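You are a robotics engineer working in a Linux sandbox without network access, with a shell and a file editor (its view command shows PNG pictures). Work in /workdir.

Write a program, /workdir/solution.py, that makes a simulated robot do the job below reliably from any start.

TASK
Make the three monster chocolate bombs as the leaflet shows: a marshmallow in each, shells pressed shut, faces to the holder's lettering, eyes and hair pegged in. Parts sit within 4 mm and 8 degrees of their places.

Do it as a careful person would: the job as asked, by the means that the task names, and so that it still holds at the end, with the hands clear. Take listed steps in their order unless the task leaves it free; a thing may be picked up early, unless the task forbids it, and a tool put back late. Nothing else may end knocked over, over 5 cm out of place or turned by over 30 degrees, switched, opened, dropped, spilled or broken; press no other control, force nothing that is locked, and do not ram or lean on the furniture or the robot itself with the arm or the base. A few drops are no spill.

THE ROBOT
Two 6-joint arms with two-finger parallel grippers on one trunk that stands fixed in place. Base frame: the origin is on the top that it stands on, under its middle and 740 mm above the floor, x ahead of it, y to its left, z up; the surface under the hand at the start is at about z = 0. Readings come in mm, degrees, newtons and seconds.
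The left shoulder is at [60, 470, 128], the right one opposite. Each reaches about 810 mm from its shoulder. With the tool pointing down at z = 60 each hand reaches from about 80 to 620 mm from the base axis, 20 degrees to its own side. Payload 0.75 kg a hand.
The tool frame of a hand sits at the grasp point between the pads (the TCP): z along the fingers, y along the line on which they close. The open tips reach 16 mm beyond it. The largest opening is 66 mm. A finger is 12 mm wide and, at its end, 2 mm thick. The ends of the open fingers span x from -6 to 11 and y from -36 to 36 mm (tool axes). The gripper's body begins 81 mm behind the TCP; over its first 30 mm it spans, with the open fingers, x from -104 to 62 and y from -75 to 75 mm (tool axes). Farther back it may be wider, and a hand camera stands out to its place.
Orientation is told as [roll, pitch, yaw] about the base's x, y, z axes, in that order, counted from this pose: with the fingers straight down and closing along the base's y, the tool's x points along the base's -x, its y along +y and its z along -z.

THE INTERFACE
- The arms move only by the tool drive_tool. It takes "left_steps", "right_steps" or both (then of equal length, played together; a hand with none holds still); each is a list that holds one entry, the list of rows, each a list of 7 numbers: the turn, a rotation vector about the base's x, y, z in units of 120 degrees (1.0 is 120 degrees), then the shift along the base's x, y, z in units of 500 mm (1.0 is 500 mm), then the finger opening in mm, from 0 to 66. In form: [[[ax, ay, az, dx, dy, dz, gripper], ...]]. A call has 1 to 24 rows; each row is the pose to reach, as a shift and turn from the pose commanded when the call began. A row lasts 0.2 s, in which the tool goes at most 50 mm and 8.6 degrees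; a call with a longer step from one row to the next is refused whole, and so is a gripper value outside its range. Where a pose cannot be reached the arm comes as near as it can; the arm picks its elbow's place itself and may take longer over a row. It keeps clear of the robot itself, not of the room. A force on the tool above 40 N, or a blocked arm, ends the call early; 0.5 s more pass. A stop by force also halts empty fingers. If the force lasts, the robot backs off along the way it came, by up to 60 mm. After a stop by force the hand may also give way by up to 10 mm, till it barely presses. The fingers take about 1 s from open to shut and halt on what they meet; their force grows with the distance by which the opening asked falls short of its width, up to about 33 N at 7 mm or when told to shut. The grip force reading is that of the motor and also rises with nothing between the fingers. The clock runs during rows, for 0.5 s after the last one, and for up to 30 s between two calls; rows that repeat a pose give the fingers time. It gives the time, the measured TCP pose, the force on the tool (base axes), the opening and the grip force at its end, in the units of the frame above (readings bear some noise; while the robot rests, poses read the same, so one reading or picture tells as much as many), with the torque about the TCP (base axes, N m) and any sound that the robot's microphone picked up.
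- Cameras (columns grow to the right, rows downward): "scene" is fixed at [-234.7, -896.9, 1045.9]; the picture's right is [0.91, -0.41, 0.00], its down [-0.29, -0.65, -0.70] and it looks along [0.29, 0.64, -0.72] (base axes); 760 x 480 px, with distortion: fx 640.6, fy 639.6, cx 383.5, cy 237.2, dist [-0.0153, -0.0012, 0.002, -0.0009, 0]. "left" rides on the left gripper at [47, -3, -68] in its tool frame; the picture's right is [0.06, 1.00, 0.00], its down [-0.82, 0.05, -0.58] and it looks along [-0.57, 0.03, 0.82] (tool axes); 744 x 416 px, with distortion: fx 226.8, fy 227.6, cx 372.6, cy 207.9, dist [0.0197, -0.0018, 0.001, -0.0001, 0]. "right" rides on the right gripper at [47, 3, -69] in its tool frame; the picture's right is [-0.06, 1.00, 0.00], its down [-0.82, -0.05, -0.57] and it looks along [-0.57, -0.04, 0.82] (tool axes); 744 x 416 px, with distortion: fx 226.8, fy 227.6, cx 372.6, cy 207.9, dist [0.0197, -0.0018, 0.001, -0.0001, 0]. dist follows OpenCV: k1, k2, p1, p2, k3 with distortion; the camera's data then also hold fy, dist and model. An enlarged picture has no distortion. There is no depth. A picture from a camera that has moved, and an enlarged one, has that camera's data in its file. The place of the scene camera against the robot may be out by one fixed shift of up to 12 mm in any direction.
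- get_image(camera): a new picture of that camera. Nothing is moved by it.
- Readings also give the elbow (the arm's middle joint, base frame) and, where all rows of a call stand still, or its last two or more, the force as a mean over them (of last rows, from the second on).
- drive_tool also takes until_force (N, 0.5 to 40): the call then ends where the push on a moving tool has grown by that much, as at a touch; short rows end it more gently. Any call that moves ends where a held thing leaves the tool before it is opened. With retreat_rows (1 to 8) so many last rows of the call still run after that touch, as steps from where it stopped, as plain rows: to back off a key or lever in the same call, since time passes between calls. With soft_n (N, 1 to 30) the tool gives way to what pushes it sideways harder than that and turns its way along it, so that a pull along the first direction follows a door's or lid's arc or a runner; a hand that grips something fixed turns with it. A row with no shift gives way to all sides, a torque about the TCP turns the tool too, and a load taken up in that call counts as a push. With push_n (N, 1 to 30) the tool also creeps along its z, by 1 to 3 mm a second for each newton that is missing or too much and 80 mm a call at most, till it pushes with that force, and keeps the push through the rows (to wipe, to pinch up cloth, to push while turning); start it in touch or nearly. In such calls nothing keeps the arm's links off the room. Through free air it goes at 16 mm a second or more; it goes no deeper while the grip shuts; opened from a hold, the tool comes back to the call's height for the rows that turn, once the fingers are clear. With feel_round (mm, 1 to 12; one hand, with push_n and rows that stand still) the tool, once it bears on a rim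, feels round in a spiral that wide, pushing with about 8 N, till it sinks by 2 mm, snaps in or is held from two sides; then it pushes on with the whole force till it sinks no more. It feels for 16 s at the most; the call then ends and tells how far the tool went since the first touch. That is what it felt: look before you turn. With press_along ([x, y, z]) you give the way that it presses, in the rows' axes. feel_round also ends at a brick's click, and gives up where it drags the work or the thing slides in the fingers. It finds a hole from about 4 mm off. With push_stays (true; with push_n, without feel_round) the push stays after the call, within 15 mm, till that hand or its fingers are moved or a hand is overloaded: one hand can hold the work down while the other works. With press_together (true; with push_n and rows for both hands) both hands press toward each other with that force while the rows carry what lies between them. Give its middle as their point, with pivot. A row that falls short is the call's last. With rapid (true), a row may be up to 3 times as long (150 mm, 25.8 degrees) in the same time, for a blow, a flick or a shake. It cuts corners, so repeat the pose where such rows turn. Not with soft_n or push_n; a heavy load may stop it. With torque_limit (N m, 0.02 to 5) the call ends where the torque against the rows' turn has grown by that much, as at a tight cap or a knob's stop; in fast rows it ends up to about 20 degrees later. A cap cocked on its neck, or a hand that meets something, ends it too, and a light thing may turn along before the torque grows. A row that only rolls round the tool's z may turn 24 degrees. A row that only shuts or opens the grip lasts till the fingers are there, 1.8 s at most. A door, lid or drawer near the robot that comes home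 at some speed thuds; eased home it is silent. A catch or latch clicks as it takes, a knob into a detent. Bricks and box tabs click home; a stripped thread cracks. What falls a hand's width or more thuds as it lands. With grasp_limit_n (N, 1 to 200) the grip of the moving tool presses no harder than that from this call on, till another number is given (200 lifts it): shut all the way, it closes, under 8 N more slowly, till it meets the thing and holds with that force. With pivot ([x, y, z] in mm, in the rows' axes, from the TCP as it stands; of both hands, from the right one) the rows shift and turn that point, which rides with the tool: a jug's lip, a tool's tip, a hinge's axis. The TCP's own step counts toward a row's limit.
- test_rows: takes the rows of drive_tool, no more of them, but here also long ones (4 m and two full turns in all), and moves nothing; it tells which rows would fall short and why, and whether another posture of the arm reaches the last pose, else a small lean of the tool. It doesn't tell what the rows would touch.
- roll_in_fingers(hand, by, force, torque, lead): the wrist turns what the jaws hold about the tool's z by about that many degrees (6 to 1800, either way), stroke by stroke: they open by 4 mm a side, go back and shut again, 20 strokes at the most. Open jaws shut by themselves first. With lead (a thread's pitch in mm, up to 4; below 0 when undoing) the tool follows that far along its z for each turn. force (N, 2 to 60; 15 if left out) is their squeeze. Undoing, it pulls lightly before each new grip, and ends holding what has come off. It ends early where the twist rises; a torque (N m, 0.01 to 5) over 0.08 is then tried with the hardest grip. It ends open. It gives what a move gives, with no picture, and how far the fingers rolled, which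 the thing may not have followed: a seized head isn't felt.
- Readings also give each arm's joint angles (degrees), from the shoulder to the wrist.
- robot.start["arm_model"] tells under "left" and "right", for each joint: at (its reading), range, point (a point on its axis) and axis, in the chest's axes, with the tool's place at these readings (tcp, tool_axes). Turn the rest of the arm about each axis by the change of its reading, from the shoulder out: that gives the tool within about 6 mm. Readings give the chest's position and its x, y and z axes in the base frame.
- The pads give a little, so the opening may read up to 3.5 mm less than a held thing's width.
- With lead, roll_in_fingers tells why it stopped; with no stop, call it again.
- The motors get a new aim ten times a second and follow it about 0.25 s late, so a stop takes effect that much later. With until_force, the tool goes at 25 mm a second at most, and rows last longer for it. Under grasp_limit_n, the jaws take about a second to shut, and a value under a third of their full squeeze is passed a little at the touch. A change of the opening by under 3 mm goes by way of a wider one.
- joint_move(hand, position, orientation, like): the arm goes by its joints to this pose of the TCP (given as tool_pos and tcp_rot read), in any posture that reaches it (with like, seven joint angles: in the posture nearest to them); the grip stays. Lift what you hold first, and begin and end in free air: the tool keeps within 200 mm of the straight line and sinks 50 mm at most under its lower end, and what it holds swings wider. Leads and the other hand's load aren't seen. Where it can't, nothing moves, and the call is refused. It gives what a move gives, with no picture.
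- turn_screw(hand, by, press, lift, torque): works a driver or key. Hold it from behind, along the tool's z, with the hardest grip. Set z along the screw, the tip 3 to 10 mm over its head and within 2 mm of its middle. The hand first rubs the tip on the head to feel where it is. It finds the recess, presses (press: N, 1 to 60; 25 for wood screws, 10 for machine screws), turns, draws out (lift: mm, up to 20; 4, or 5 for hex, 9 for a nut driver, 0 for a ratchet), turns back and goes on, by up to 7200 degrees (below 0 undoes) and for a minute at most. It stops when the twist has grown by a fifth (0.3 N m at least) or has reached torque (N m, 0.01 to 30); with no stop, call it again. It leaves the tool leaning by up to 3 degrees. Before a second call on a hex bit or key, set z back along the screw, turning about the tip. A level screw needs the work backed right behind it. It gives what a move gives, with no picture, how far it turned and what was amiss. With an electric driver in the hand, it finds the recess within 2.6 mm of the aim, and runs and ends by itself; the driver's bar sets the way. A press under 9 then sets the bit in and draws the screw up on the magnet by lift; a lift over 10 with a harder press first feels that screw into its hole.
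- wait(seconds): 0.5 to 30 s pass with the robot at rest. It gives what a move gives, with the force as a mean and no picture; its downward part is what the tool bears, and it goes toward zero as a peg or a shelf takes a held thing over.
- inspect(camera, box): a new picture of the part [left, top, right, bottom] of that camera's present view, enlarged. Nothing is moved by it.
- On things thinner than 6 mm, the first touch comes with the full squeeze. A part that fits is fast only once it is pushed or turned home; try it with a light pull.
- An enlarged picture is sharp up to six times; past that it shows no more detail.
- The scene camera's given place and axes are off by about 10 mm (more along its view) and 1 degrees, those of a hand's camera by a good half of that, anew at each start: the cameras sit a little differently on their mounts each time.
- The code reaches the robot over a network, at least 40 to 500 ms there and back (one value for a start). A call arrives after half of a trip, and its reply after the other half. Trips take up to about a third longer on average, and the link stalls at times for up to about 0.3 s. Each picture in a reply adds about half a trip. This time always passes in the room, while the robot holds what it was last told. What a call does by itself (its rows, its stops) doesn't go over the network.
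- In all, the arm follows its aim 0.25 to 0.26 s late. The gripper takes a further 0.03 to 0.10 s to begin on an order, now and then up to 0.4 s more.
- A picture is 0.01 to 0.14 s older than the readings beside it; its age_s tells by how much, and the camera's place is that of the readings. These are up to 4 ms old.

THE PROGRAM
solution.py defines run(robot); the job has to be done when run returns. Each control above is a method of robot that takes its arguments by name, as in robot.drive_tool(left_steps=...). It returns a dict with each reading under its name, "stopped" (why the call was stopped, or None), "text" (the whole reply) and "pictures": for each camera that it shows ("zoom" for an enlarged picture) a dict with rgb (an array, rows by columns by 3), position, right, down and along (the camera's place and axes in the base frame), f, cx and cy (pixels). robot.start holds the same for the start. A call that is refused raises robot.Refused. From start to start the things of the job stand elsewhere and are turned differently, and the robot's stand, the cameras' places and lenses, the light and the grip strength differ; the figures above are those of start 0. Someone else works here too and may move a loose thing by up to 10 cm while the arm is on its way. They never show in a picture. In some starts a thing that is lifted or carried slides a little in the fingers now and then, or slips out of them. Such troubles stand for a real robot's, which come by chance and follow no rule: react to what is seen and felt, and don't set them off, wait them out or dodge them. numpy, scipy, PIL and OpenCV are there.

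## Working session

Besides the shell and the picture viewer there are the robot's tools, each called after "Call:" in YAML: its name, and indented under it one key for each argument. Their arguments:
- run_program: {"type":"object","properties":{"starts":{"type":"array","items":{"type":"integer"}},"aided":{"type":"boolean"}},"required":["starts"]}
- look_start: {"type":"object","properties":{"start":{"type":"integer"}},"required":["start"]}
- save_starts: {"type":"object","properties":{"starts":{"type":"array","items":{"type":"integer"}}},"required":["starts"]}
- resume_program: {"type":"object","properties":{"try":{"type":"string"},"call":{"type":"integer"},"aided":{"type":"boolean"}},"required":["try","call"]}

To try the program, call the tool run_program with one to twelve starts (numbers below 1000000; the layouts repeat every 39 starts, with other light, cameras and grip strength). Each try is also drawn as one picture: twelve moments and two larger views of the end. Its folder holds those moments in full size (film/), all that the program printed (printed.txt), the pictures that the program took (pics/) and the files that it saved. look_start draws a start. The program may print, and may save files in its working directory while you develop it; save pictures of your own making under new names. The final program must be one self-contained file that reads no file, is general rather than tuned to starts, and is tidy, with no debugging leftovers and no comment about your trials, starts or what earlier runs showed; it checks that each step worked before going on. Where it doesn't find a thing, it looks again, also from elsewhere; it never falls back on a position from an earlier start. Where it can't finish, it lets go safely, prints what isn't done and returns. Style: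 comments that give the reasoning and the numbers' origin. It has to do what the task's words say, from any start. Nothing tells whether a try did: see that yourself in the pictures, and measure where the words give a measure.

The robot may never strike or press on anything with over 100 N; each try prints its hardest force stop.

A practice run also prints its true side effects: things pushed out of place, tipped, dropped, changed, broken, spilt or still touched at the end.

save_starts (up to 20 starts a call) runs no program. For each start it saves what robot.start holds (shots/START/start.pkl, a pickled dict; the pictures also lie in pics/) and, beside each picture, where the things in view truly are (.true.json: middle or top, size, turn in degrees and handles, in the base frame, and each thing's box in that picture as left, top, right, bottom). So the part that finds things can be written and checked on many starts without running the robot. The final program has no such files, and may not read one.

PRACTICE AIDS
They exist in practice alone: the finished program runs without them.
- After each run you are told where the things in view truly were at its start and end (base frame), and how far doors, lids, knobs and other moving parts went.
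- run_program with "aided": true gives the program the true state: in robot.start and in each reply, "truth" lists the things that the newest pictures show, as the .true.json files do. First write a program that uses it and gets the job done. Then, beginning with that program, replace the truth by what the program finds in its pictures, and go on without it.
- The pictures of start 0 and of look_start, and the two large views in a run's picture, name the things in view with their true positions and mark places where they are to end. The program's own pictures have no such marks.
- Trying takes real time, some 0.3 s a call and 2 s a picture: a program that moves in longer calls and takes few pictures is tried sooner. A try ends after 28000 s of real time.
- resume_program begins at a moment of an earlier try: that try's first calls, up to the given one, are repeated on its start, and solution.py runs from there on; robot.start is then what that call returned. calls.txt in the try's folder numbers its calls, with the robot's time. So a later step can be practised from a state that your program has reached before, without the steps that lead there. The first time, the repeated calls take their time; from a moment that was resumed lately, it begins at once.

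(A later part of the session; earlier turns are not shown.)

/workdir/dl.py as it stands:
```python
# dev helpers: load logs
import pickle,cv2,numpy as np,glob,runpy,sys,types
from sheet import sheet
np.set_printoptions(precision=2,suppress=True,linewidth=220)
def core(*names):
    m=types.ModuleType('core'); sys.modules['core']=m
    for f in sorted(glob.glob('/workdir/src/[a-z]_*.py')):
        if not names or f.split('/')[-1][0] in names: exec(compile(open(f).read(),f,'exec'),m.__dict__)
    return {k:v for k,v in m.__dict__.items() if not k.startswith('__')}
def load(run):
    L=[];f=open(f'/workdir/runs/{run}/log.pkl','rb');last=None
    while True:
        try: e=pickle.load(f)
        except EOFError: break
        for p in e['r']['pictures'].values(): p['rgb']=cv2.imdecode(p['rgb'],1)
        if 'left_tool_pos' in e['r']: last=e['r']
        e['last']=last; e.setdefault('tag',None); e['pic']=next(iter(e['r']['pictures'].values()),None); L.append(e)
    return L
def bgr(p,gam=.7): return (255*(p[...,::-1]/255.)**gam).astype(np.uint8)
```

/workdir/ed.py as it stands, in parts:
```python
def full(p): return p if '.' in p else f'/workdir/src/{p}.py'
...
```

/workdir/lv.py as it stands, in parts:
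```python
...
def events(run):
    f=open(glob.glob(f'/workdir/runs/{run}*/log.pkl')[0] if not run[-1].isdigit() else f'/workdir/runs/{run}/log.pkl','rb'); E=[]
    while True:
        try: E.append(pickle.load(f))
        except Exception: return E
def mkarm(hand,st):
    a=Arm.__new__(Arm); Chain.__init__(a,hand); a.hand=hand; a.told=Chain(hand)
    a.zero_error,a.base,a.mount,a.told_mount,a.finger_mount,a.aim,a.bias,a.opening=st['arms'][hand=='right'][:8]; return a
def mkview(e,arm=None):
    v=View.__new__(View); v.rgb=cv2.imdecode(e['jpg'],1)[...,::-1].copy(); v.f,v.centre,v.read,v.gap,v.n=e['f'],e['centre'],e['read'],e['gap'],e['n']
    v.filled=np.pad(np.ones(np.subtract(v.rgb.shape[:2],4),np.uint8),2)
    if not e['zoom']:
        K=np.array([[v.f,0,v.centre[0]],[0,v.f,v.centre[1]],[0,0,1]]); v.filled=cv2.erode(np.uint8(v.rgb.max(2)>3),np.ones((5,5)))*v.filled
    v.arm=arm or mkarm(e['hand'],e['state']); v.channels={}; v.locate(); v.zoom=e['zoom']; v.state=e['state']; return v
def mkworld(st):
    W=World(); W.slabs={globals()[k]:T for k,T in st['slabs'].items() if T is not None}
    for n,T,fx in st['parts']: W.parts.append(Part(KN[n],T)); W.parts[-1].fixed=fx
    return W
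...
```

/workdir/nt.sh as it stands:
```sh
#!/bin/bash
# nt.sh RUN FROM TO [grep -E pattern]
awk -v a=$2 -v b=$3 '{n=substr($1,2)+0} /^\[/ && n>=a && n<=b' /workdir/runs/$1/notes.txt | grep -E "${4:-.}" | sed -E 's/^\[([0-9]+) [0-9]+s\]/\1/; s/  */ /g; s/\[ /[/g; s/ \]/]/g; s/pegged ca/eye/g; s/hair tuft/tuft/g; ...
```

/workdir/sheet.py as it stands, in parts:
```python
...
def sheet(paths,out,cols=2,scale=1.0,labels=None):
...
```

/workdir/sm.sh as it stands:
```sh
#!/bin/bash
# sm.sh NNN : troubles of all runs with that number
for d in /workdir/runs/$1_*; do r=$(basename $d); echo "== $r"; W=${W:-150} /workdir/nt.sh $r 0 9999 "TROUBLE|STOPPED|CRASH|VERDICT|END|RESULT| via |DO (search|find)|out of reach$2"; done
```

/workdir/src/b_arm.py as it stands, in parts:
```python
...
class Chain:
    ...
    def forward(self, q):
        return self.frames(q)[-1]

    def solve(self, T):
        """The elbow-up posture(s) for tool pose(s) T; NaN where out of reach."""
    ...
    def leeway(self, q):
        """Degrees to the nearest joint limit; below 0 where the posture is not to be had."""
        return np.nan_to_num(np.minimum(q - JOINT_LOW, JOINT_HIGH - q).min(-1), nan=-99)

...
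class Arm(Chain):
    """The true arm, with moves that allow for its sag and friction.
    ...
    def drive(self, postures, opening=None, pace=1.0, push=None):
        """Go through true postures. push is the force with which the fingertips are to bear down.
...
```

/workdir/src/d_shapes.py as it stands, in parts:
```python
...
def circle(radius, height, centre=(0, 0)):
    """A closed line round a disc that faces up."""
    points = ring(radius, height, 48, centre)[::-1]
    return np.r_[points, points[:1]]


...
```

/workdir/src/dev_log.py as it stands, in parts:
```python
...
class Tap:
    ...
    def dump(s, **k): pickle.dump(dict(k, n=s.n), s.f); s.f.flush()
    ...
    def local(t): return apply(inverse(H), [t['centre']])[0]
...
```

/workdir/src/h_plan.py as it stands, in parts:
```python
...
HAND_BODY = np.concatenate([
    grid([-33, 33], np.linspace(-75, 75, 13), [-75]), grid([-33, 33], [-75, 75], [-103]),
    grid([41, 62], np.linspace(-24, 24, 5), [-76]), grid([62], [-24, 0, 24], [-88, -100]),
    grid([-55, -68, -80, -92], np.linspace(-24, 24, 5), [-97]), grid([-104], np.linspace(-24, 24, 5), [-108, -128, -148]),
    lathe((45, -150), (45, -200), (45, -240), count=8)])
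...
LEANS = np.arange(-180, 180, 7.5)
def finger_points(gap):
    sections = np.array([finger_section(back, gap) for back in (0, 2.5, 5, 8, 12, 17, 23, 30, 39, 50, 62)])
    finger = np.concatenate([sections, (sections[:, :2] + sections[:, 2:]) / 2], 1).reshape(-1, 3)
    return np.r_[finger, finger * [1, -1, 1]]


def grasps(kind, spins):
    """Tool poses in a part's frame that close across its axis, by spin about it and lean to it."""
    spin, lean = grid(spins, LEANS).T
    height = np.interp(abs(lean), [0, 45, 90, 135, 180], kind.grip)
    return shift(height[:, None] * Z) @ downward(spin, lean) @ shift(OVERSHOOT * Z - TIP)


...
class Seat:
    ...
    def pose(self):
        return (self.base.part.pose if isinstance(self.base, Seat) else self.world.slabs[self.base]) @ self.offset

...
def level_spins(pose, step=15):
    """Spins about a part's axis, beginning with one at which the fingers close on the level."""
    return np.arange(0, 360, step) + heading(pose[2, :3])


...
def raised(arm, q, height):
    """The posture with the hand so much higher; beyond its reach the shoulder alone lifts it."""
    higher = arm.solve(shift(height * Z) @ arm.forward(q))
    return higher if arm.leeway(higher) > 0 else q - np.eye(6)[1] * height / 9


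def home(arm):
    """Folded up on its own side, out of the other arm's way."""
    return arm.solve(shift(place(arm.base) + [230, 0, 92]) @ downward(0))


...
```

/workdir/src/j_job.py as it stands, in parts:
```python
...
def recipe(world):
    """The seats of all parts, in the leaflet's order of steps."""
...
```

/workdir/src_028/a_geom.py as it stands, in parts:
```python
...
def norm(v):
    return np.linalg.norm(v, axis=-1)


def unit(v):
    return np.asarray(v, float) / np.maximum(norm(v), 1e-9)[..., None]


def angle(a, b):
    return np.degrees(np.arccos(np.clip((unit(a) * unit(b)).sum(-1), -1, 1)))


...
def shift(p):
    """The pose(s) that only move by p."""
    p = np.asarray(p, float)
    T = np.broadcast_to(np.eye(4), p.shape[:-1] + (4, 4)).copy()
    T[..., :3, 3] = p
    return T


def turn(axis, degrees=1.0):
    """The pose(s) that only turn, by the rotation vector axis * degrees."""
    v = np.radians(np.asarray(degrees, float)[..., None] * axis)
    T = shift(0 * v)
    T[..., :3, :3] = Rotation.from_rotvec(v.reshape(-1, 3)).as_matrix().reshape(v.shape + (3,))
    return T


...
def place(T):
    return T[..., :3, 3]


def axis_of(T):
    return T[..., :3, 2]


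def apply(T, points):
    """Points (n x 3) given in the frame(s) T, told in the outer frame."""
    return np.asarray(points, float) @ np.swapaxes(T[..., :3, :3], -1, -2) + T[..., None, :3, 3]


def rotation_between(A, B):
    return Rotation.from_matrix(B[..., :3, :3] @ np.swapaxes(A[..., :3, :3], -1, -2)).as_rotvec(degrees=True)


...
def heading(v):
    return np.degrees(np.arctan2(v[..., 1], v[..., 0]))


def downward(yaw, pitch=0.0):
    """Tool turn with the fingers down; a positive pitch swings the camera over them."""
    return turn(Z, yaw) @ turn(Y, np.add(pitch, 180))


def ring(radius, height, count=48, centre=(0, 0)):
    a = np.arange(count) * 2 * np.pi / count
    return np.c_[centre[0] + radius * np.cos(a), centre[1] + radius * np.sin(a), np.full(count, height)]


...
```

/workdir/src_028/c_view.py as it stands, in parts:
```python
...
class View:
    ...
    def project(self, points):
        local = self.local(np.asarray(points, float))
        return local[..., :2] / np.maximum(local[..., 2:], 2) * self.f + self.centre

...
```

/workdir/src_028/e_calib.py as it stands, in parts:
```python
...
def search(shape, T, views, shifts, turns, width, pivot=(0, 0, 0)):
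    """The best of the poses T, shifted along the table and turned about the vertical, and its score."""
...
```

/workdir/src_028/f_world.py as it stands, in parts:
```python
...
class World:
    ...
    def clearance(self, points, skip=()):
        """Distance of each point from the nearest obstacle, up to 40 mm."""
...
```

```bash
cd /workdir; ./sm.sh 029 "|hang"
```

```text
== 029_start11
571 DO find_slab
599 RESULT All threeBmbs are made.
599 VERDICT off (2.7, 'tuft') tilt 0 yaws [2, 1, 1] unseen 3 troubles 0
599 END 1115s real, 62s cpu
== 029_start15
447 hang oF 0.82 ok moved [-0.5 0 -1.2 0.9 0.8 0.1] [286.6 7.8 49.1] tilt 1.2@7 yaw 179
447 hang oF 0.4 BAD moved [1 4.3 -1.4 -0.6 -5.1 3.6] [287.8 11.7 60.3] tilt 5.0@162 yaw -177
488 PLAN eye [331 -415 9] tilt 180 cost 13.5 right lean 45 via [419.5 -336.2 19.4] tilt 90.0@-90 yaw -90 2.1s
611 DO find_slab
639 RESULT All threeBmbs are made.
639 VERDICT off (2.1, 'tuft') tilt 0 yaws [0, 1, 2] unseen 3 troubles 0
639 END 1165s real, 69s cpu
== 029_start17
450 PLAN eye [369 -278 21] tilt 180 cost 12.5 right lean 45 via [422.5 -349 19.4] tilt 90.0@90 yaw 90 2.0s
518 hang gF 0.74 ok moved [-0.1 -0.1 0.6 0.3 0.6 -1.4] [288.9 100 49.1] tilt 2.1@-18 yaw -168
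518 hang gF 0.47 BAD moved [3.4 0.4 -1.3 2.2 -1.3 -2.4] [292.7 100.8 58.4] tilt 2.6@-89 yaw -169
531 hang gF 0.64 ok moved [-1 0.5 0.3 1.4 0.5 2.6] [287.7 100.2 49] tilt 1.8@-18 yaw -164
531 hang gF 0.35 BAD moved [3.2 -0.8 -1.3 -0.5 -0.5 1.9] [291.4 100.1 57.5] tilt 1.5@60 yaw -165
543 hang gF 0.71 ok moved [0.3 -0.3 0.6 0.8 1 -1.4] [287.7 100.1 49] tilt 2.5@-28 yaw -165
543 hang gF 0.69 ok moved [0.7 -0.8 -5 1 1.3 -1.6] [287.9 100.1 49.6] tilt 2.9@-29 yaw -166
555 hang gF 0.69 ok moved [0.4 0.2 0.5 2 0.9 2.2] [288 100.2 49.1] tilt 2.7@-35 yaw -162
555 hang gF 0.4 BAD moved [4.6 0.7 -1.5 4 0.5 2.6] [290.5 102.1 55.9] tilt 4.1@-62 yaw -161
567 hang gF 0.72 ok moved [-0.1 -1.3 0.2 0.6 0.8 -1.4] [288 99.2 48.8] tilt 2.1@-20 yaw -161
567 hang gF 0.45 BAD moved [3.7 -1.4 -1.6 1 -1 -1.7] [291.2 100.1 56.7] tilt 1.1@-83 yaw -162
580 hang gF 0.69 ok moved [0.5 -0.2 0.4 0.1 0.8 -1] [288.3 99 49] tilt 1.8@9 yaw -161
580 hang gF 0.43 BAD moved [3.4 -0 -2.3 1.6 -1.4 -1.1] [291.3 100.1 56.3] tilt 1.2@-107 yaw -162
581 TROUBLE the tuft does not go in
683 DO find_slab
712 RESULT All threeBmbs are made.
712 VERDICT off (85.8, 'marsh') tilt 0 yaws [-1, 1, 0] unseen 0 troubles 1
712 END 1271s real, 71s cpu
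== 029_start19
313 PLAN pF [479 335 26] tilt 29 cost 5.1 left lean 22 via [179 -17.2 17] tilt 0.0@0 yaw -0 5.6s
320 TROUBLE the hand finds no way to put the pF down
330 PLAN pF [479 333 26] tilt 27 cost 5.7 left lean 8 via [179.1 -92.2 17] tilt 0.0@0 yaw -135 6.2s
337 TROUBLE the hand finds no way to put the pF down
347 PLAN pF [477 334 26] tilt 31 cost 5.8 left lean 1 via [179.1 -92.2 17] tilt 0.0@0 yaw -135 6.4s
354 TROUBLE the hand finds no way to put the pF down
364 PLAN pF [480 338 26] tilt 26 cost 6 left lean 33 via [179 -17.2 17] tilt 0.0@0 yaw -0 6.2s
364 TROUBLE there is no free way for the left hand
365 PLAN pF [480 338 26] tilt 26 cost 7.6 left lean 7 via [179 -17.2 17] tilt 0.0@0 yaw -0 6.2s
373 STOPPED stopped in row 7 (left hand): the held thing left the tool; the commanded pose is now the measured one
373 TROUBLE stopped in row 7 (left hand): the held thing left the tool; the commanded pose is now the measured one
389 PLAN pF [545 329 21] tilt 134 cost 5.5 left lean 51 via [423.5 352.6 31.1] tilt 42.0@45 yaw 45 3.4s
577 PLAN tuft [395 -315 24] tilt 0 cost 13.3 right lean 52 via [187 15.8 19.3] tilt 90.0@-135 yaw -135 3.8s
635 TROUBLE the tuft is not in the fingers as it was
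695 DO find_slab
722 RESULT All threeBmbs are made.
722 VERDICT off (172.0, 'marsh') tilt 0 yaws [1, 1, 0] unseen 0 troubles 6
722 END 1400s real, 115s cpu
== 029_start20
307 TROUBLE the pF cannot be taken as it seems to lie
310 TROUBLE the pF cannot be taken as it seems to lie
313 TROUBLE the pF cannot be taken as it seems to lie
316 TROUBLE the pF cannot be taken as it seems to lie
319 TROUBLE the pF cannot be taken as it seems to lie
322 TROUBLE the pF cannot be taken as it seems to lie
325 TROUBLE the pF cannot be taken as it seems to lie
328 TROUBLE the pF cannot be taken as it seems to lie
331 TROUBLE the pF cannot be taken as it seems to lie
334 TROUBLE the pF cannot be taken as it seems to lie
334 CRASH elf.recover()
334 VERDICT off (361.3, 'eye') tilt 0 yaws [76, 76, 76] unseen 0 troubles 10
334 END 639s real, 88s cpu
== 029_start22
557 DO find_slab
572 RESULT All threeBmbs are made.
572 VERDICT off (3.1, 'tuft') tilt 0 yaws [2, -2, 2] unseen 3 troubles 0
572 END 1119s real, 64s cpu
== 029_start25
176 DO search_all
224 TROUBLE the pB is no longer where it was
521 PLAN eye [375 -417 8] tilt 180 cost 15.9 right lean 53 via [173.8 -108.2 19.4] tilt 90.0@-90 yaw -90 2.1s
566 PLAN tuft [376 -335 24] tilt 0 cost 13.1 right lean 53 via [182.1 41.3 19.4] tilt 90.0@-135 yaw -135 4.0s
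640 hang oF 0.65 ok moved [0.1 0.4 0.1 -0 1.2 0.3] [288.5 6.5 49.4] tilt 2.3@4 yaw -178
640 hang oF 0.44 BAD moved [0.8 1.1 -2.2 0.9 -1.7 -0] [289.9 7.6 58.2] tilt 1.0@-129 yaw -178
677 DO find_slab
703 RESULT All threeBmbs are made.
703 VERDICT off (2.6, 'eye') tilt 0 yaws [1, 2, -1] unseen 3 troubles 1
703 END 1201s real, 81s cpu
== 029_start26
406 TROUBLE the eye is not in the fingers as it was
485 PLAN eye [281 -149 21] tilt 180 cost 13.3 right lean 45 via [419.2 -336.4 19.4] tilt 90.0@-90 yaw -90 2.0s
583 PLAN tuft [219 -157 20] tilt 92 cost 8.4 right lean 2 via [419.2 -333.6 19.3] tilt 90.0@-90 yaw -90 1.8s
621 hang pF 0.65 ok moved [-0.3 -0 0.6 -0.4 -0.3 -1.8] [286.2 -77.2 49.2] tilt 1.7@-34 yaw 179
621 hang pF 0.13 BAD moved [1.7 -2.3 -1 -3.2 0.4 -4.2] [287 -79.5 59.5] tilt 2.7@38 yaw 177
636 DO find_slab
651 RESULT All threeBmbs are made.
651 VERDICT off (2.2, 'tuft') tilt 0 yaws [-1, -1, 1] unseen 3 troubles 1
651 END 1362s real, 77s cpu
```

```bash
cd /workdir && W=200 ./nt.sh 029_start20 0 312 "purple|PLAN.*face|calib" | head -20; W=200 ./nt.sh 029_start19 310 400 "PLAN|hold|follow|descend|grip|TROUBLE|truth|->" | head -70; cat > t67.py <<'E'
from lv import *
def at(run,n):
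    E=events(run); e=[e for e in E if e['what']=='plan' and e['n']<=n][-1]; st=e['state']; W=mkworld(st); arms=[mkarm(h,st) for h in('left','right')]
    for a,vals in zip(arms,st['arms']): a.read=vals[9]; a.gap=vals[10]; a.lead=vals[8]
    seats=recipe(W)
    for s,i in zip(seats,st['seats']): s.part=None if i is None else W.parts[i]
    return W,arms,seats
E
python3 lv.py 029_start20 307 310
```

```text
79 calibrated [array([-0.14, 0.35, -0.09, 2.34, 0.96, -3.52]), array([-0.16, -0.05, 0.2 , -1.5 , 3.46, -0.2])] [282.8 4.1 24] tilt 0.0@0 yaw -91 [292.8 3.8 12] tilt 0.0@0 yaw -1 [263.2 -243.3 25] tilt
79 spots g[138 259]0.94 g[415 83]0.47 g[438 -92]0.23 g[110 297]0.22 p[115 341]0.73 p[109 113]0.72 o[285 272]0.97 o[420 -87]0.79 dark[147 -114]0.98 dark[478 -334]0.97 dark[216 -366]0.96 dark[377 82]0.5
128 id p [110 113 9] 1 pB/35:0.84 pB/35:0.82 pF/14:0.17
128 -> pB [116.5 113 16.6] tilt 34.9@179 yaw -176
133 id p [115 342 9] 1 pF/18:0.77
133 -> pF [109.4 346.6 23.2] tilt 17.5@-178 yaw 41
169 PLAN pB [116 113 17] tilt 35 cost 0.4 left lean 20 to goal [282 -80.9 26.3] tilt 0.0@0 yaw 179 0.2s
172 truth pB[123 114 18] t35 y-158;
172 follow pB 0.97 ok moved [0.8 -0.4 1.1 0.8 0.1 0.6] [123.9 112.5 8.3] tilt 34.8@-179 yaw -176
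179 truth pB[304 -31 71] t1 y-87;
179 hold pB 0.88 ok gap 53.9 moved [-0.4 -0.2 0.5 -0 0.4 0.2] [295.8 -35.2 60.4] tilt 0.5@82 yaw -101
186 truth pB[290 -76 38] t0 y-86;
186 follow pB 0.96 ok moved [0.1 -0.6 0.5 -0.1 0.1 0] [282 -80.1 26.8] tilt 0.2@43 yaw 179
231 truth pB[290 -76 38] t0 y-86; mm[310 -84 71] t1 y-136;
231 base pB 0.94 ok moved [-0.2 0.6 0.5 -0.1 -0 -0] [281.9 -79.5 26.8] tilt 0.1@105 yaw 179
238 truth pB[290 -76 38] t0 y-86; mm[289 -77 45] t0 y-134;
238 base pB 0.88 ok moved [0.3 -0.3 0.3 -0.1 -0.1 -0] [282.2 -79.8 26.6] tilt 0.2@133 yaw 179
238 PLAN gF [139 259 29] tilt 0 cost 0.4 left lean 0 to goal [284.7 90.5 49.3] tilt 0.1@-73 yaw 180 0.2s
270 PLAN oF [286 272 29] tilt 3 cost 0.3 left lean 3 to goal [282.3 3.4 49.8] tilt 0.1@-121 yaw 179 0.3s
307 TROUBLE the pF cannot be taken as it seems to lie
312 descend 7 miss [0.7 -0.6 3.3] rot 0.5 F [1 -1 0]
313 PLAN pF [479 335 26] tilt 29 cost 5.1 left lean 22 via [179 -17.2 17] tilt 0.0@0 yaw -0 5.6s
315 truth
315 follow pF 0.87 ok moved [-0.3 -1 0.3 -0.5 -0.3 0.5] [473 333.7 15.8] tilt 28.4@1 yaw -10
318 descend 3 miss [-0.1 -0.5 0.4] rot 0.6 F [2 -1 2]
319 grip 53.9
320 TROUBLE the hand finds no way to put the pF down
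321 grip 53.9
326 descend 3 miss [0.3 -0.2 -0.5] rot 0.4 F [0 -0 3]
330 truth
330 -> pF [479.1 333.4 25.7] tilt 27.4@2 yaw -10
330 PLAN pF [479 333 26] tilt 27 cost 5.7 left lean 8 via [179.1 -92.2 17] tilt 0.0@0 yaw -135 6.2s
332 truth
332 follow pF 0.78 ok moved [-1.8 0.2 1.2 0.5 2.6 0] [471.9 333.4 16.5] tilt 30.0@1 yaw -10
335 descend 3 miss [-0.2 -0.7 0.4] rot 0.7 F [1 -1 2]
336 grip 53.9
337 TROUBLE the hand finds no way to put the pF down
338 grip 53.9
343 descend 3 miss [-0.1 -0.1 -0] rot 0.2 F [-1 -0 2]
347 truth
347 -> pF [477.3 333.7 25.8] tilt 31.1@2 yaw -10
347 PLAN pF [477 334 26] tilt 31 cost 5.8 left lean 1 via [179.1 -92.2 17] tilt 0.0@0 yaw -135 6.4s
349 truth
349 follow pF 0.77 ok moved [1.2 1.2 0.7 0.9 -1 -0.8] [472.6 334.6 16.4] tilt 30.1@-0 yaw -10
352 descend 3 miss [-0.3 0.6 -0.1] rot 0.1 F [1 -1 2]
353 grip 52.4
354 TROUBLE the hand finds no way to put the pF down
355 grip 52.3
360 descend 3 miss [-0.4 -0.1 -0.4] rot 0.3 F [2 -1 2]
364 truth
364 -> pF [480.3 337.9 25.6] tilt 26.0@1 yaw -14
364 PLAN pF [480 338 26] tilt 26 cost 6 left lean 33 via [179 -17.2 17] tilt 0.0@0 yaw -0 6.2s
364 TROUBLE there is no free way for the left hand
365 PLAN pF [480 338 26] tilt 26 cost 7.6 left lean 7 via [179 -17.2 17] tilt 0.0@0 yaw -0 6.2s
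368 truth
368 follow pF 0.78 ok moved [-2 -0.4 0.6 -0.3 2.2 0.3] [473.1 337.5 15.7] tilt 28.2@2 yaw -14
371 descend 3 miss [0.6 -0.2 0.6] rot 0.4 F [-1 -0 2]
372 grip 53.9
373 TROUBLE stopped in row 7 (left hand): the held thing left the tool; the commanded pose is now the measured one
374 grip 15.3
377 truth
379 truth
387 truth
389 truth
389 -> pF^ [545 329.2 21.4] tilt 133.8@131 yaw -13
389 PLAN pF [545 329 21] tilt 134 cost 5.5 left lean 51 via [423.5 352.6 31.1] tilt 42.0@45 yaw 45 3.4s
392 truth
392 follow pF 0.76 ok moved [-0.6 0.3 -0.1 0.2 0.2 0.1] [549.7 323.5 29.1] tilt 133.5@131 yaw -13
395 descend 3 miss [-0.2 0.6 -1.1] rot 1.7 F [0 0 3]
396 grip 54.0
```

View /workdir/v/s1.png

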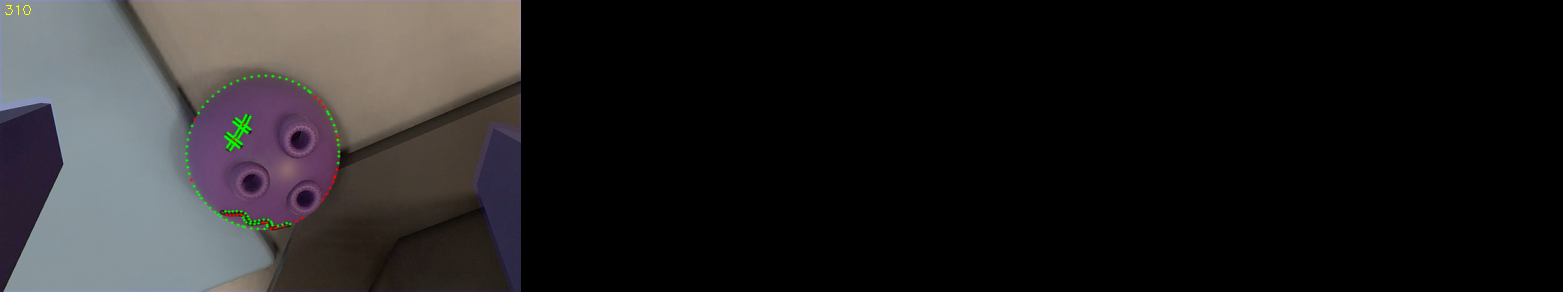

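```bash
cd /workdir && cat > t68.py <<'E'
from t67 import *
W,arms,seats=at('029_start20',310)
part=[p for p in W.parts if p.kind.name=='purple face shell'][0]; arm=arms[0]; print(arm.base[:3,3],part.pose[:3,3])
G=grasps(part.kind,level_spins(part.pose)); tools=part.pose@G
lean=angle(axis_of(tools),-Z); ok=(lean<56)&(abs(tools[:,2,1])<.21)
for k in np.flatnonzero(ok):
    T=tools[k]; q=arm.solve(T); q2=arm.solve(shift(32*Z)@T)
    b=min(W.clearance(apply(T,HAND_BODY)+u*Z,[part]).min() for u in(0,20,40)); f=min(W.clearance(apply(T,finger_points(65))+u*Z,[part]).min() for u in(0,7))
    if min(arm.leeway(q),arm.leeway(q2))>-6 and f>-5 and b>-25: print(k//len(LEANS),LEANS[k%len(LEANS)],'lean %.0f roll %.0f'%(lean[k],np.degrees(np.arcsin(T[2,1]))),'yaw %.0f'%heading(-T[:3,0]),q.round(),'lee %.0f %.0f'%(arm.leeway(q),arm.leeway(q2)),'body %.0f fing %.1f'%(b,f))
E
python3 t68.py; python3 - <<'E'
import cv2,glob
im=cv2.imread(sorted(glob.glob('/workdir/runs/029_start20/film/*'))[-1]); print(sorted(glob.glob('/workdir/runs/029_start20/film/*'))[-3:],im.shape)
E
python3 - <<'E'
import pickle
s=pickle.load(open('/workdir/runs/029_start20/log.pkl','rb'))['start']
print([ (j['range']) for j in s['arm_model']['left']['joints']] if 'joints' in s['arm_model']['left'] else s['arm_model']['left'].keys())
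E
```

```text
[ 60.   469.68 127.89] [113.84 347.89  10.86]
['/workdir/runs/029_start20/film/09_394s.png', '/workdir/runs/029_start20/film/10_516s.png', '/workdir/runs/029_start20/film/11_614s.png'] (400, 640, 3)
dict_keys(['at', 'range', 'point', 'axis', 'slides', 'tcp', 'tool_axes'])
```

```bash
cd /workdir && sed -i 's/>-6 and f>-5 and b>-25/>-12 and f>-15 and b>-55/' t68.py && python3 t68.py | head -50; python3 - <<'E'
import pickle,cv2
s=pickle.load(open('/workdir/runs/029_start20/log.pkl','rb'))['start']
print(s['arm_model']['left']['range'])
im=s['pictures']['scene']['rgb'][...,::-1]
cv2.imwrite('/workdir/v/s1.png',cv2.resize(im[20:260,100:480],None,fx=3,fy=3,interpolation=cv2.INTER_CUBIC))
E
```

```text
[ 60.   469.68 127.89] [113.84 347.89  10.86]
10 -67.5 lean 52 roll -9 yaw 166 [  48.   14.  135.   12.   82. -160.] lee 6 7 body 9 fing -10.8
10 -60.0 lean 44 roll -9 yaw 163 [  50.    8.  138.   11.   78. -158.] lee 8 9 body 22 fing -11.0
10 -52.5 lean 37 roll -9 yaw 161 [  53.    2.  141.    9.   73. -155.] lee 11 12 body 25 fing -11.1
10 -45.0 lean 30 roll -9 yaw 160 [  56.   -3.  144.    8.   69. -152.] lee 14 15 body 23 fing -11.1
22 37.5 lean 23 roll 9 yaw -22 [ 59.  -8. 147.   5.  64.  32.] lee 18 21 body 19 fing -11.1
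22 45.0 lean 30 roll 9 yaw -20 [ 55.  -2. 143.   7.  68.  28.] lee 22 24 body 21 fing -11.1
22 52.5 lean 37 roll 9 yaw -19 [ 52.   4. 140.   9.  73.  24.] lee 25 27 body 24 fing -11.1
22 60.0 lean 44 roll 9 yaw -17 [ 50.  10. 137.  10.  77.  21.] lee 28 29 body 12 fing -11.0
22 67.5 lean 52 roll 9 yaw -14 [ 48.  15. 134.  12.  81.  19.] lee 31 32 body -5 fing -10.8
[[-175.0, 175.0], [-104.0, 70.0], [0.0, 0.0], [2.0, 178.0], [-175.0, 175.0], [-105.0, 126.0], [-175.0, 175.0]]
```

View /workdir/v/s1.png

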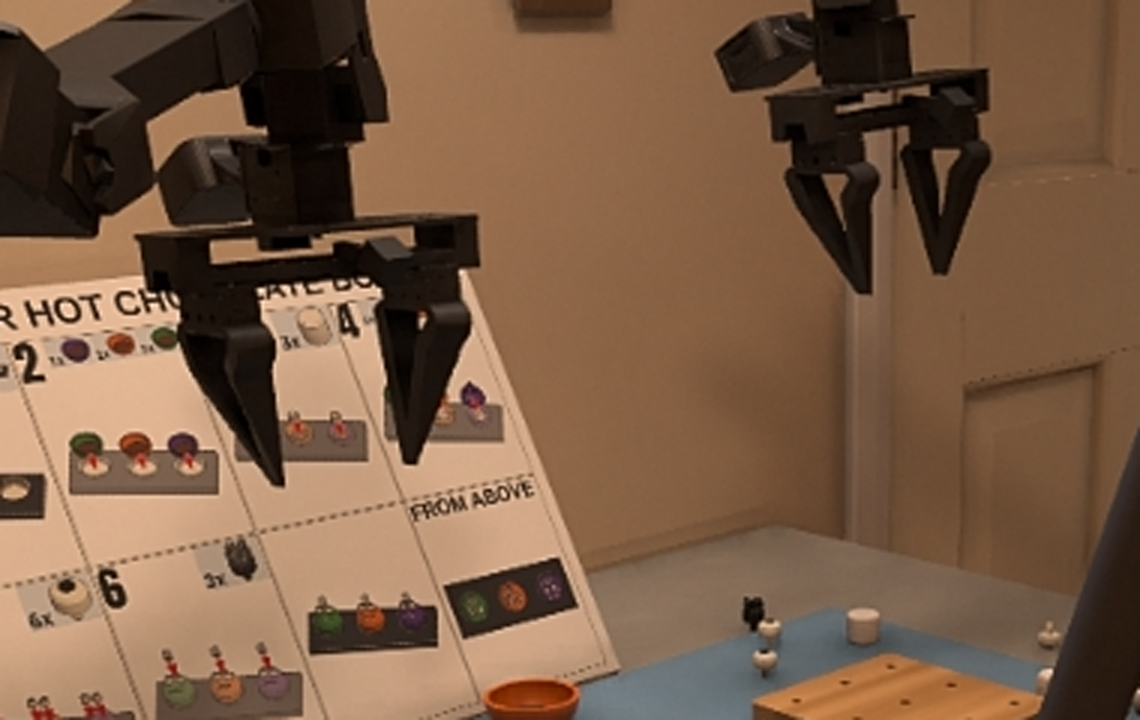

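```bash
cd /workdir && ls exp runs | head -120 | tr '\n' ' '; grep -l test_rows exp/* *.py 2>/dev/null; cat exp/$(grep -l test_rows exp/* | xargs -n1 basename | tail -1) | head -60
```

```text
exp: e2.py e3.py e4.py flip.py shake.py  runs: 002_start1 004_start9 005_start9 006_start2 007_start36 007_start5 008_start9 009_start9 010_start9 011_start20 012_start20 013_start0 013_start10 013_start13 013_start16 013_start2 013_start20 013_start25 013_start31 014_start4 014_start9 015_start9 016_start6 016_start9 018_start6 019_start0 019_start2 019_start21 019_start6 020_start6 021_start6 021_start9 022_start2 022_start3 022_start38 022_start6 023_start13 023_start36 023_start38 023_start6 024_start45 024_start9 025_start21 025_start23 026_start1 026_start12 026_start14 026_start16 026_start5 026_start7 027_start14 027_start18 027_start31 027_start36 027_start6 027_start7 028_start0 028_start10 028_start11 028_start15 028_start4 028_start6 028_start7 028_start8 029_start11 029_start15 029_start17 029_start19 029_start20 029_start22 029_start25 029_start26 exp/e4.py
solution.py
import pickle, re, time
def run(robot):
    arms = [Arm(robot, 'left'), Arm(robot, 'right')]
    for arm in arms: arm.drive([home(arm)])
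    def test(arm, poses):
        start = arm.told.forward(arm.aim); poses = np.array(poses)
        rows = np.c_[rotation_between(start, poses) / 120, (place(poses) - place(start)) / 500, np.full(len(poses), 66)]
        return robot.test_rows(**{arm.hand + '_steps': [rows.tolist()]})
    rng = np.random.default_rng(int(abs(robot.start['left_tool_pos'][0]) * 10)); out = []; t0 = time.time()
    while len(out) < 700 and time.time() - t0 < 420:
        arm = arms[rng.integers(2)]; pole = rng.random() < 0.4
        z = rng.choice([rng.uniform(15, 50), rng.uniform(15, 220)])
        R = downward(rng.uniform(-180, 180), rng.uniform(-52, 52))
        if pole:
            d = turn(Z, rng.uniform(-80, 80))[:3, 0]; c = np.zeros(3); far, near = 220, 0
        else:
            d = turn(Z, arm.side * rng.uniform(0, 90))[:3, 0]; c = place(arm.base) * [1, 1, 0]; far, near = 290, 90
        rs = np.arange(far, near - 1, -5.0)
        Ts = shift(c + rs[:, None] * d + z * Z) @ R
        ok = arm.leeway(arm.solve(Ts)) > 0
        n = np.argmin(np.r_[ok, False])
        if n < 14: continue
        q0, q1 = arm.aim, arm.solve(Ts[0])
        mid = arm.forward(raised(arm, q1, 60))
        try:
            r = test(arm, [arm.forward((q0 + raised(arm, q1, 60)) / 2), mid, Ts[0], Ts[n - 1]])
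        except robot.Refused as e:
            continue
        out.append((arm.hand, pole, Ts[0], Ts[n - 1], r['text']))
        if len(out) % 50 == 0: pickle.dump(out, open('out.pkl', 'wb'))
    pickle.dump(out, open('out.pkl', 'wb')); print(len(out))
```

```bash
cd /workdir && cat mk.sh && cat > exp/e5.py <<'E'
import pickle, re, time
def run(robot):
    arms = [Arm(robot, 'left'), Arm(robot, 'right')]
    for arm in arms: arm.drive([home(arm)])
    def test(arm, poses):
        start = arm.told.forward(arm.aim); poses = np.array(poses)
        rows = np.c_[rotation_between(start, poses) / 120, (place(poses) - place(start)) / 500, np.full(len(poses), 66)]
        return robot.test_rows(**{arm.hand + '_steps': [rows.tolist()]})
    out = []; arm = arms[0]
    for bearing in (-90, -75, -60, -45, -30, -15, 0):
      for spin, pitch in ((0, 0), (0, 25), (0, -20), (45, 0), (90, 0), (45, 25), (-45, 25)):
        for z in (18, 40):
            d = turn(Z, bearing)[:3, 0]; c = place(arm.base) * [1, 1, 0]
            R = downward(bearing + spin, pitch)
            rs = np.arange(190, 89, -5.0)
            Ts = shift(c + rs[:, None] * d + z * Z) @ R
            ok = arm.leeway(arm.solve(Ts)) > -8
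            n = np.argmin(np.r_[ok, False])
            if n < 3: continue
            q0, q1 = arm.aim, arm.solve(Ts[0])
            mid = arm.forward(raised(arm, q1, 60))
            try: r = test(arm, [arm.forward((q0 + raised(arm, q1, 60)) / 2), mid, *Ts[:n]])
            except robot.Refused as e: out.append((bearing, spin, pitch, z, Ts[:n], 'refused ' + str(e))); continue
            out.append((bearing, spin, pitch, z, Ts[:n], r['text']))
    pickle.dump(out, open('out.pkl', 'wb')); print(len(out), out[0][-1][:300])
E
./mk.sh dev exp/e5.py
```

```text
#!/bin/bash
cd /workdir; cat src/[a-z]_*.py $([ "$1" = final ] || echo src/dev_log.py) $2 > solution.py; python3 -c "import ast;ast.parse(open('solution.py').read())"; wc -l solution.py
2262 solution.py
```

Call:
run_program:
  starts: [20]
  aided: true

```text
start 20: the program ran to its end; ended at 16 s after 100 calls; force stops 0; side effects: none; picture: runs/030_start20/film.png
truly, at the start (base frame, mm): case holder middle [290.0, 8.0, 26.0], turned -90.0 degrees; green bottom shell middle [408.0, 89.0, 24.0], turned -30.0 degrees; large marshmallow middle [227.0, -323.0, 22.0], turned -115.0 degrees; pegged candy eye middle [317.0, -438.0, 9.0], turned 19.0 degrees; pegged candy eye middle [146.0, -320.0, 21.0], turned -4.0 degrees; hair tuft middle [488.0, -327.0, 12.0], turned -46.0 degrees; orange bottom shell middle [421.0, -81.0, 24.0], turned -155.0 degrees; large marshmallow middle [201.0, -41.0, 22.0], turned 10.0 degrees; pegged candy eye middle [431.0, -286.0, 21.0], turned -96.0 degrees; pegged candy eye middle [389.0, -239.0, 21.0], turned 32.0 degrees; hair tuft middle [227.0, -362.0, 24.0], turned 14.0 degrees; purple bottom shell middle [123.0, 114.0, 18.0], turned -158.0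 degrees; large marshmallow middle [394.0, -336.0, 22.0], turned -139.0 degrees; pegged candy eye middle [180.0, -344.0, 21.0], turned 135.0 degrees; pegged candy eye middle [179.0, -167.0, 21.0], turned -39.0 degrees; hair tuft middle [155.0, -111.0, 24.0], turned 132.0 degrees
truly, at the end (base frame, mm): case holder middle [290.0, 8.0, 26.0], turned -90.0 degrees; green bottom shell middle [408.0, 89.0, 24.0], turned -30.0 degrees; large marshmallow middle [227.0, -323.0, 22.0], turned -115.0 degrees; pegged candy eye middle [317.0, -438.0, 9.0], turned 19.0 degrees; pegged candy eye middle [146.0, -320.0, 21.0], turned -4.0 degrees; hair tuft middle [488.0, -327.0, 12.0], turned -46.0 degrees; orange bottom shell middle [421.0, -81.0, 24.0], turned -155.0 degrees; large marshmallow middle [201.0, -41.0, 22.0], turned 10.0 degrees; pegged candy eye middle [431.0, -286.0, 21.0], turned -96.0 degrees; pegged candy eye middle [389.0, -239.0, 21.0], turned 32.0 degrees; hair tuft middle [227.0, -362.0, 24.0], turned 14.0 degrees; purple bottom shell middle [123.0, 114.0, 18.0], turned -158.0 degrees; large marshmallow middle [394.0, -336.0, 22.0], turned -139.0 degrees; pegged candy eye middle [180.0, -344.0, 21.0], turned 135.0 degrees; pegged candy eye middle [179.0, -167.0, 21.0], turned -39.0 degrees; hair tuft middle [155.0, -111.0, 24.0], turned 132.0 degrees
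98 left hand would fall short: row 10, 11, 12, 13, 14, 15, 16, 17, 18, 19, 20, 21, 22, 23 (row 10: the arm would meet the robot's body; short by 7.0 mm and 0.0 degrees; no clear posture reaches the last pose from here)
```

```bash
cd /workdir && ./mk.sh && cat > t69.py <<'E'
from lv import *
import re
O=pickle.load(open('runs/030_start20/out.pkl','rb')); c=np.array([60,470,0])
rows={}
for bearing,spin,pitch,z,Ts,text in O:
    m=re.search(r'\(row (\d+): ([^;]*); short by ([\d.]+) mm',text)
    if not m: s='  --  '+('%3.0f'%norm((place(Ts[-1])-c)[:2]))
    else:
        k=int(m.group(1))-3; T=Ts[k]; d=unit((place(T)-c)*[1,1,0]); T=shift(float(m.group(3))*d)@T
        pts=apply(T,np.r_[finger_points(66),HAND_BODY])-c; r=norm(pts[:,:2]); low=pts[:,2]<92
        s='%3.0f/%3.0f/%3.0f'%(norm((place(T)-c)[:2]),r[low].min(),r[~low].min())+('' if 'body' in m.group(2) else '?')
    rows.setdefault((spin,pitch,z),[]).append(s)
for k,v in rows.items(): print(str(k).ljust(14),*v)
E
python3 t69.py; python3 - <<'E'
import sys; sys.path.insert(0,'/workdir')
from lv import *
E=events('029_start20'); V=[e for e in E if e['what']=='view' and not e['zoom'] and e['hand']=='left']
st=[e for e in E if e['what']=='plan'][0]['state']; arm=mkarm('left',st); ims=[]
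for e in V:
    v=mkview(e,arm); p=v.project(np.array([[90,400,10.]]))[0]
    if 40<p[0]<700 and 30<p[1]<400 and v.local(np.array([[90,400,10.]]))[0,2]>30:
        im=bgr(v.rgb,.5).copy()
        for q in v.project(ring(120,0,72,(60,470))): cv2.circle(im,tuple(np.clip(q,-999,9999).astype(int)),1,(0,0,255),-1)
        ims.append(im)
sheet(ims[:4],'v/s1.png',2,1,list(range(4)))
E
```

```text
2237 solution.py
(0, 0, 18)     162/146/100 155/140/ 93 144/129/ 82 138/123/ 76 136/122/ 74 139/124/ 77 138/123/ 76
(0, 0, 40)     134/120/ 72 131/117/ 69 135/121/ 73 135/121/ 73 133/119/ 71 136/122/ 74 137/122/ 75
(0, 25, 18)    116/107/ 92 114/105/ 90 119/110/ 95 119/110/ 95 117/108/ 93 119/110/ 95 118/109/ 94
(0, 25, 40)    122/113/ 98 120/111/ 96 124/114/100 125/115/101 124/114/100 126/116/102 124/114/100
(0, -20, 18)   207/115/ 83 189/ 97/ 65 206/114/ 82 210/118/ 86 210/118/ 86 207/115/ 83 206/114/ 82
(0, -20, 40)   184/100/ 60 176/ 92/ 52 166/ 82/ 42 154/ 70/ 30 153/ 69/ 29 168/ 84/ 44 181/ 97/ 57
(45, 0, 18)    161/106/ 90 168/113/ 96 174/119/102 176/121/104 174/119/102 166/111/ 94 173/118/101
(45, 0, 40)    160/105/ 89 166/111/ 94 172/117/100 175/120/103 172/117/100 164/109/ 93 172/117/100
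(90, 0, 18)    184/122/114 176/114/106 173/111/103 177/115/107 177/115/107 175/113/105 172/110/102
(90, 0, 40)    170/108/101 165/103/ 96 171/109/102 175/113/105 175/113/105 174/112/104 171/109/102
(45, 25, 18)   143/108/106 151/116/113 156/120/118 156/120/118 149/114/111 150/115/112 156/120/118
(45, 25, 40)   140/105/104 149/114/111 154/118/116 153/118/115 150/115/112 147/112/110 154/118/116
(-45, 25, 18)  153/118/115 149/114/111 142/107/105 146/111/109 154/118/116 157/121/118 155/119/117
(-45, 25, 40)  152/117/114 148/113/110 141/106/104 149/114/111 152/117/114 155/119/117 152/117/114
```

View /workdir/v/s1.png

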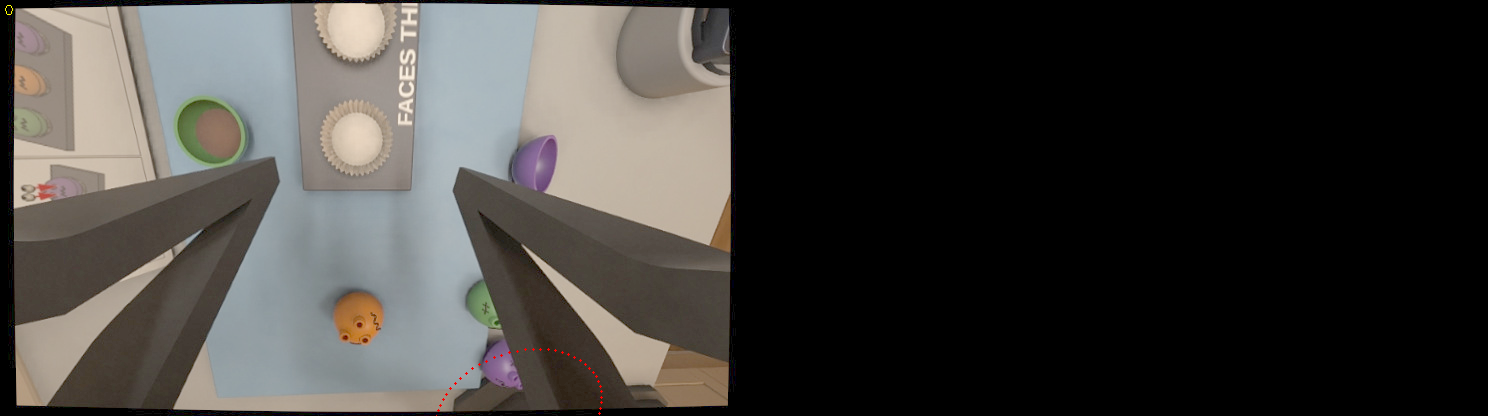

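```bash
cd /workdir && sed -i 's/<.21)/<.45)/; s/>-12 and f>-15 and b>-55/>0 and f>-7 and b>4/' t68.py && sed -i "s/'body %.0f fing %.1f'%(b,f))/'body %.0f fing %.1f'%(b,f),'low %.1f'%apply(T,finger_points(65))[:,2].min(),'r %.0f'%norm(apply(T,finger_points(65))[:,:2]-[60,470]).min())/" t68.py && python3 t68.py | head -50; W=200 ./nt.sh 029_start20 305 340 "\->"
```

```text
[ 60.   469.68 127.89] [113.84 347.89  10.86]
6 -52.5 lean 55 roll -19 yaw 116 [  86.   17.  134.  -12.   84. -164.] lee 2 0 body 13 fing -2.6 low -2.6 r 120
6 -45.0 lean 48 roll -19 yaw 111 [  88.   11.  137.  -13.   79. -164.] lee 2 1 body 26 fing -2.6 low -2.6 r 120
6 -37.5 lean 41 roll -19 yaw 107 [  89.    4.  141.  -14.   74. -163.] lee 3 1 body 30 fing -2.7 low -2.7 r 120
6 -30.0 lean 35 roll -19 yaw 104 [  90.   -2.  145.  -15.   69. -162.] lee 4 2 body 18 fing -2.8 low -2.8 r 120
7 -52.5 lean 50 roll -18 yaw 128 [  78.   14.  134.   -7.   82. -161.] lee 5 4 body 14 fing -2.1 low -2.1 r 129
7 -45.0 lean 43 roll -18 yaw 124 [  80.    8.  138.   -8.   77. -160.] lee 6 5 body 28 fing -2.1 low -2.1 r 129
7 -37.5 lean 37 roll -18 yaw 120 [  82.    2.  142.   -9.   73. -158.] lee 8 6 body 32 fing -2.2 low -2.2 r 129
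7 -30.0 lean 31 roll -18 yaw 117 [  84.   -4.  146.  -11.   68. -156.] lee 10 8 body 16 fing -2.2 low -2.2 r 129
8 -60.0 lean 52 roll -16 yaw 143 [  68.   16.  132.   -0.   84. -160.] lee 6 6 body 7 fing -1.0 low -1.0 r 125
8 -52.5 lean 45 roll -16 yaw 139 [  70.   10.  135.   -2.   80. -158.] lee 8 7 body 20 fing -1.0 low -1.0 r 125
8 -45.0 lean 38 roll -16 yaw 136 [  72.    5.  139.   -3.   75. -156.] lee 10 9 body 32 fing -0.9 low -0.9 r 125
8 -37.5 lean 32 roll -16 yaw 133 [  75.   -1.  143.   -5.   70. -154.] lee 12 11 body 29 fing -0.9 low -0.9 r 125
8 -30.0 lean 26 roll -16 yaw 131 [  77.   -7.  147.   -7.   66. -151.] lee 15 14 body 13 fing -0.9 low -0.9 r 125
9 -60.0 lean 48 roll -13 yaw 153 [  59.   12.  134.    5.   81. -158.] lee 8 8 body 15 fing -3.3 low 0.8 r 117
9 -52.5 lean 41 roll -13 yaw 150 [  61.    6.  138.    4.   77. -156.] lee 10 10 body 28 fing -3.5 low 0.8 r 117
9 -45.0 lean 34 roll -13 yaw 148 [  64.    1.  141.    2.   72. -154.] lee 12 13 body 30 fing -3.5 low 0.9 r 116
9 -37.5 lean 27 roll -13 yaw 146 [  67.   -5.  145.    0.   68. -150.] lee 16 16 body 24 fing -3.5 low 1.0 r 117
18 22.5 lean 29 roll 19 yaw -79 [ 91.  -7. 148. -17.  64.  19.] lee 17 19 body 6 fing -2.8 low -2.8 r 120
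18 30.0 lean 35 roll 19 yaw -76 [ 90.  -0. 144. -15.  69.  18.] lee 21 23 body 14 fing -2.8 low -2.8 r 120
18 37.5 lean 41 roll 19 yaw -73 [ 89.   6. 140. -14.  74.  17.] lee 25 26 body 19 fing -2.7 low -2.7 r 120
18 45.0 lean 48 roll 19 yaw -69 [ 87.  12. 136. -13.  79.  16.] lee 29 30 body 15 fing -2.6 low -2.6 r 120
19 22.5 lean 25 roll 18 yaw -65 [ 86.  -9. 149. -14.  63.  26.] lee 16 19 body 10 fing -2.1 low -2.1 r 129
19 30.0 lean 31 roll 18 yaw -63 [ 83.  -3. 145. -11.  67.  23.] lee 20 23 body 15 fing -2.2 low -2.2 r 129
19 37.5 lean 37 roll 18 yaw -60 [ 81.   3. 141. -10.  72.  21.] lee 24 26 body 24 fing -2.2 low -2.2 r 129
19 45.0 lean 43 roll 18 yaw -56 [ 79.   9. 137.  -8.  77.  20.] lee 28 30 body 16 fing -2.1 low -2.1 r 129
20 22.5 lean 21 roll 16 yaw -52 [ 80. -11. 149. -10.  61.  33.] lee 16 18 body 10 fing -0.7 low -0.7 r 125
20 30.0 lean 26 roll 16 yaw -49 [ 77.  -6. 146.  -7.  65.  29.] lee 19 22 body 18 fing -0.9 low -0.9 r 125
20 37.5 lean 32 roll 16 yaw -47 [ 74.   0. 142.  -5.  70.  26.] lee 23 25 body 26 fing -0.9 low -0.9 r 125
20 45.0 lean 38 roll 16 yaw -44 [ 71.   6. 138.  -3.  75.  23.] lee 27 29 body 28 fing -0.9 low -0.9 r 125
20 52.5 lean 45 roll 16 yaw -41 [ 69.  12. 135.  -2.  79.  21.] lee 30 32 body 10 fing -1.0 low -1.0 r 125
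21 30.0 lean 21 roll 13 yaw -36 [ 70.  -9. 147.  -3.  63.  34.] lee 18 20 body 19 fing -3.3 low 1.1 r 117
21 37.5 lean 27 roll 13 yaw -34 [ 66.  -4. 144.  -0.  67.  29.] lee 21 24 body 25 fing -3.5 low 1.0 r 117
21 45.0 lean 34 roll 13 yaw -32 [ 63.   2. 140.   2.  72.  26.] lee 25 27 body 32 fing -3.5 low 0.9 r 116
21 52.5 lean 41 roll 13 yaw -30 [ 61.   8. 137.   3.  76.  23.] lee 28 30 body 21 fing -3.5 low 0.8 r 117
310 -> pF [110 347.7 21.9] tilt 18.9@-177 yaw 41
313 -> pF [110 347.6 21.8] tilt 19.0@-177 yaw 41
316 -> pF [109.9 347.7 21.9] tilt 18.9@-177 yaw 41
319 -> pF [110.2 347.6 21.9] tilt 19.0@-177 yaw 41
322 -> pF [110 347.6 22.1] tilt 18.9@-177 yaw 41
325 -> pF [110 347.7 22] tilt 18.9@-177 yaw 41
328 -> pF [109.9 347.9 22] tilt 18.9@-177 yaw 41
331 -> pF [109.8 347.7 21.9] tilt 19.0@-177 yaw 41
334 -> pF [110 347.7 21.9] tilt 18.9@-177 yaw 41
```

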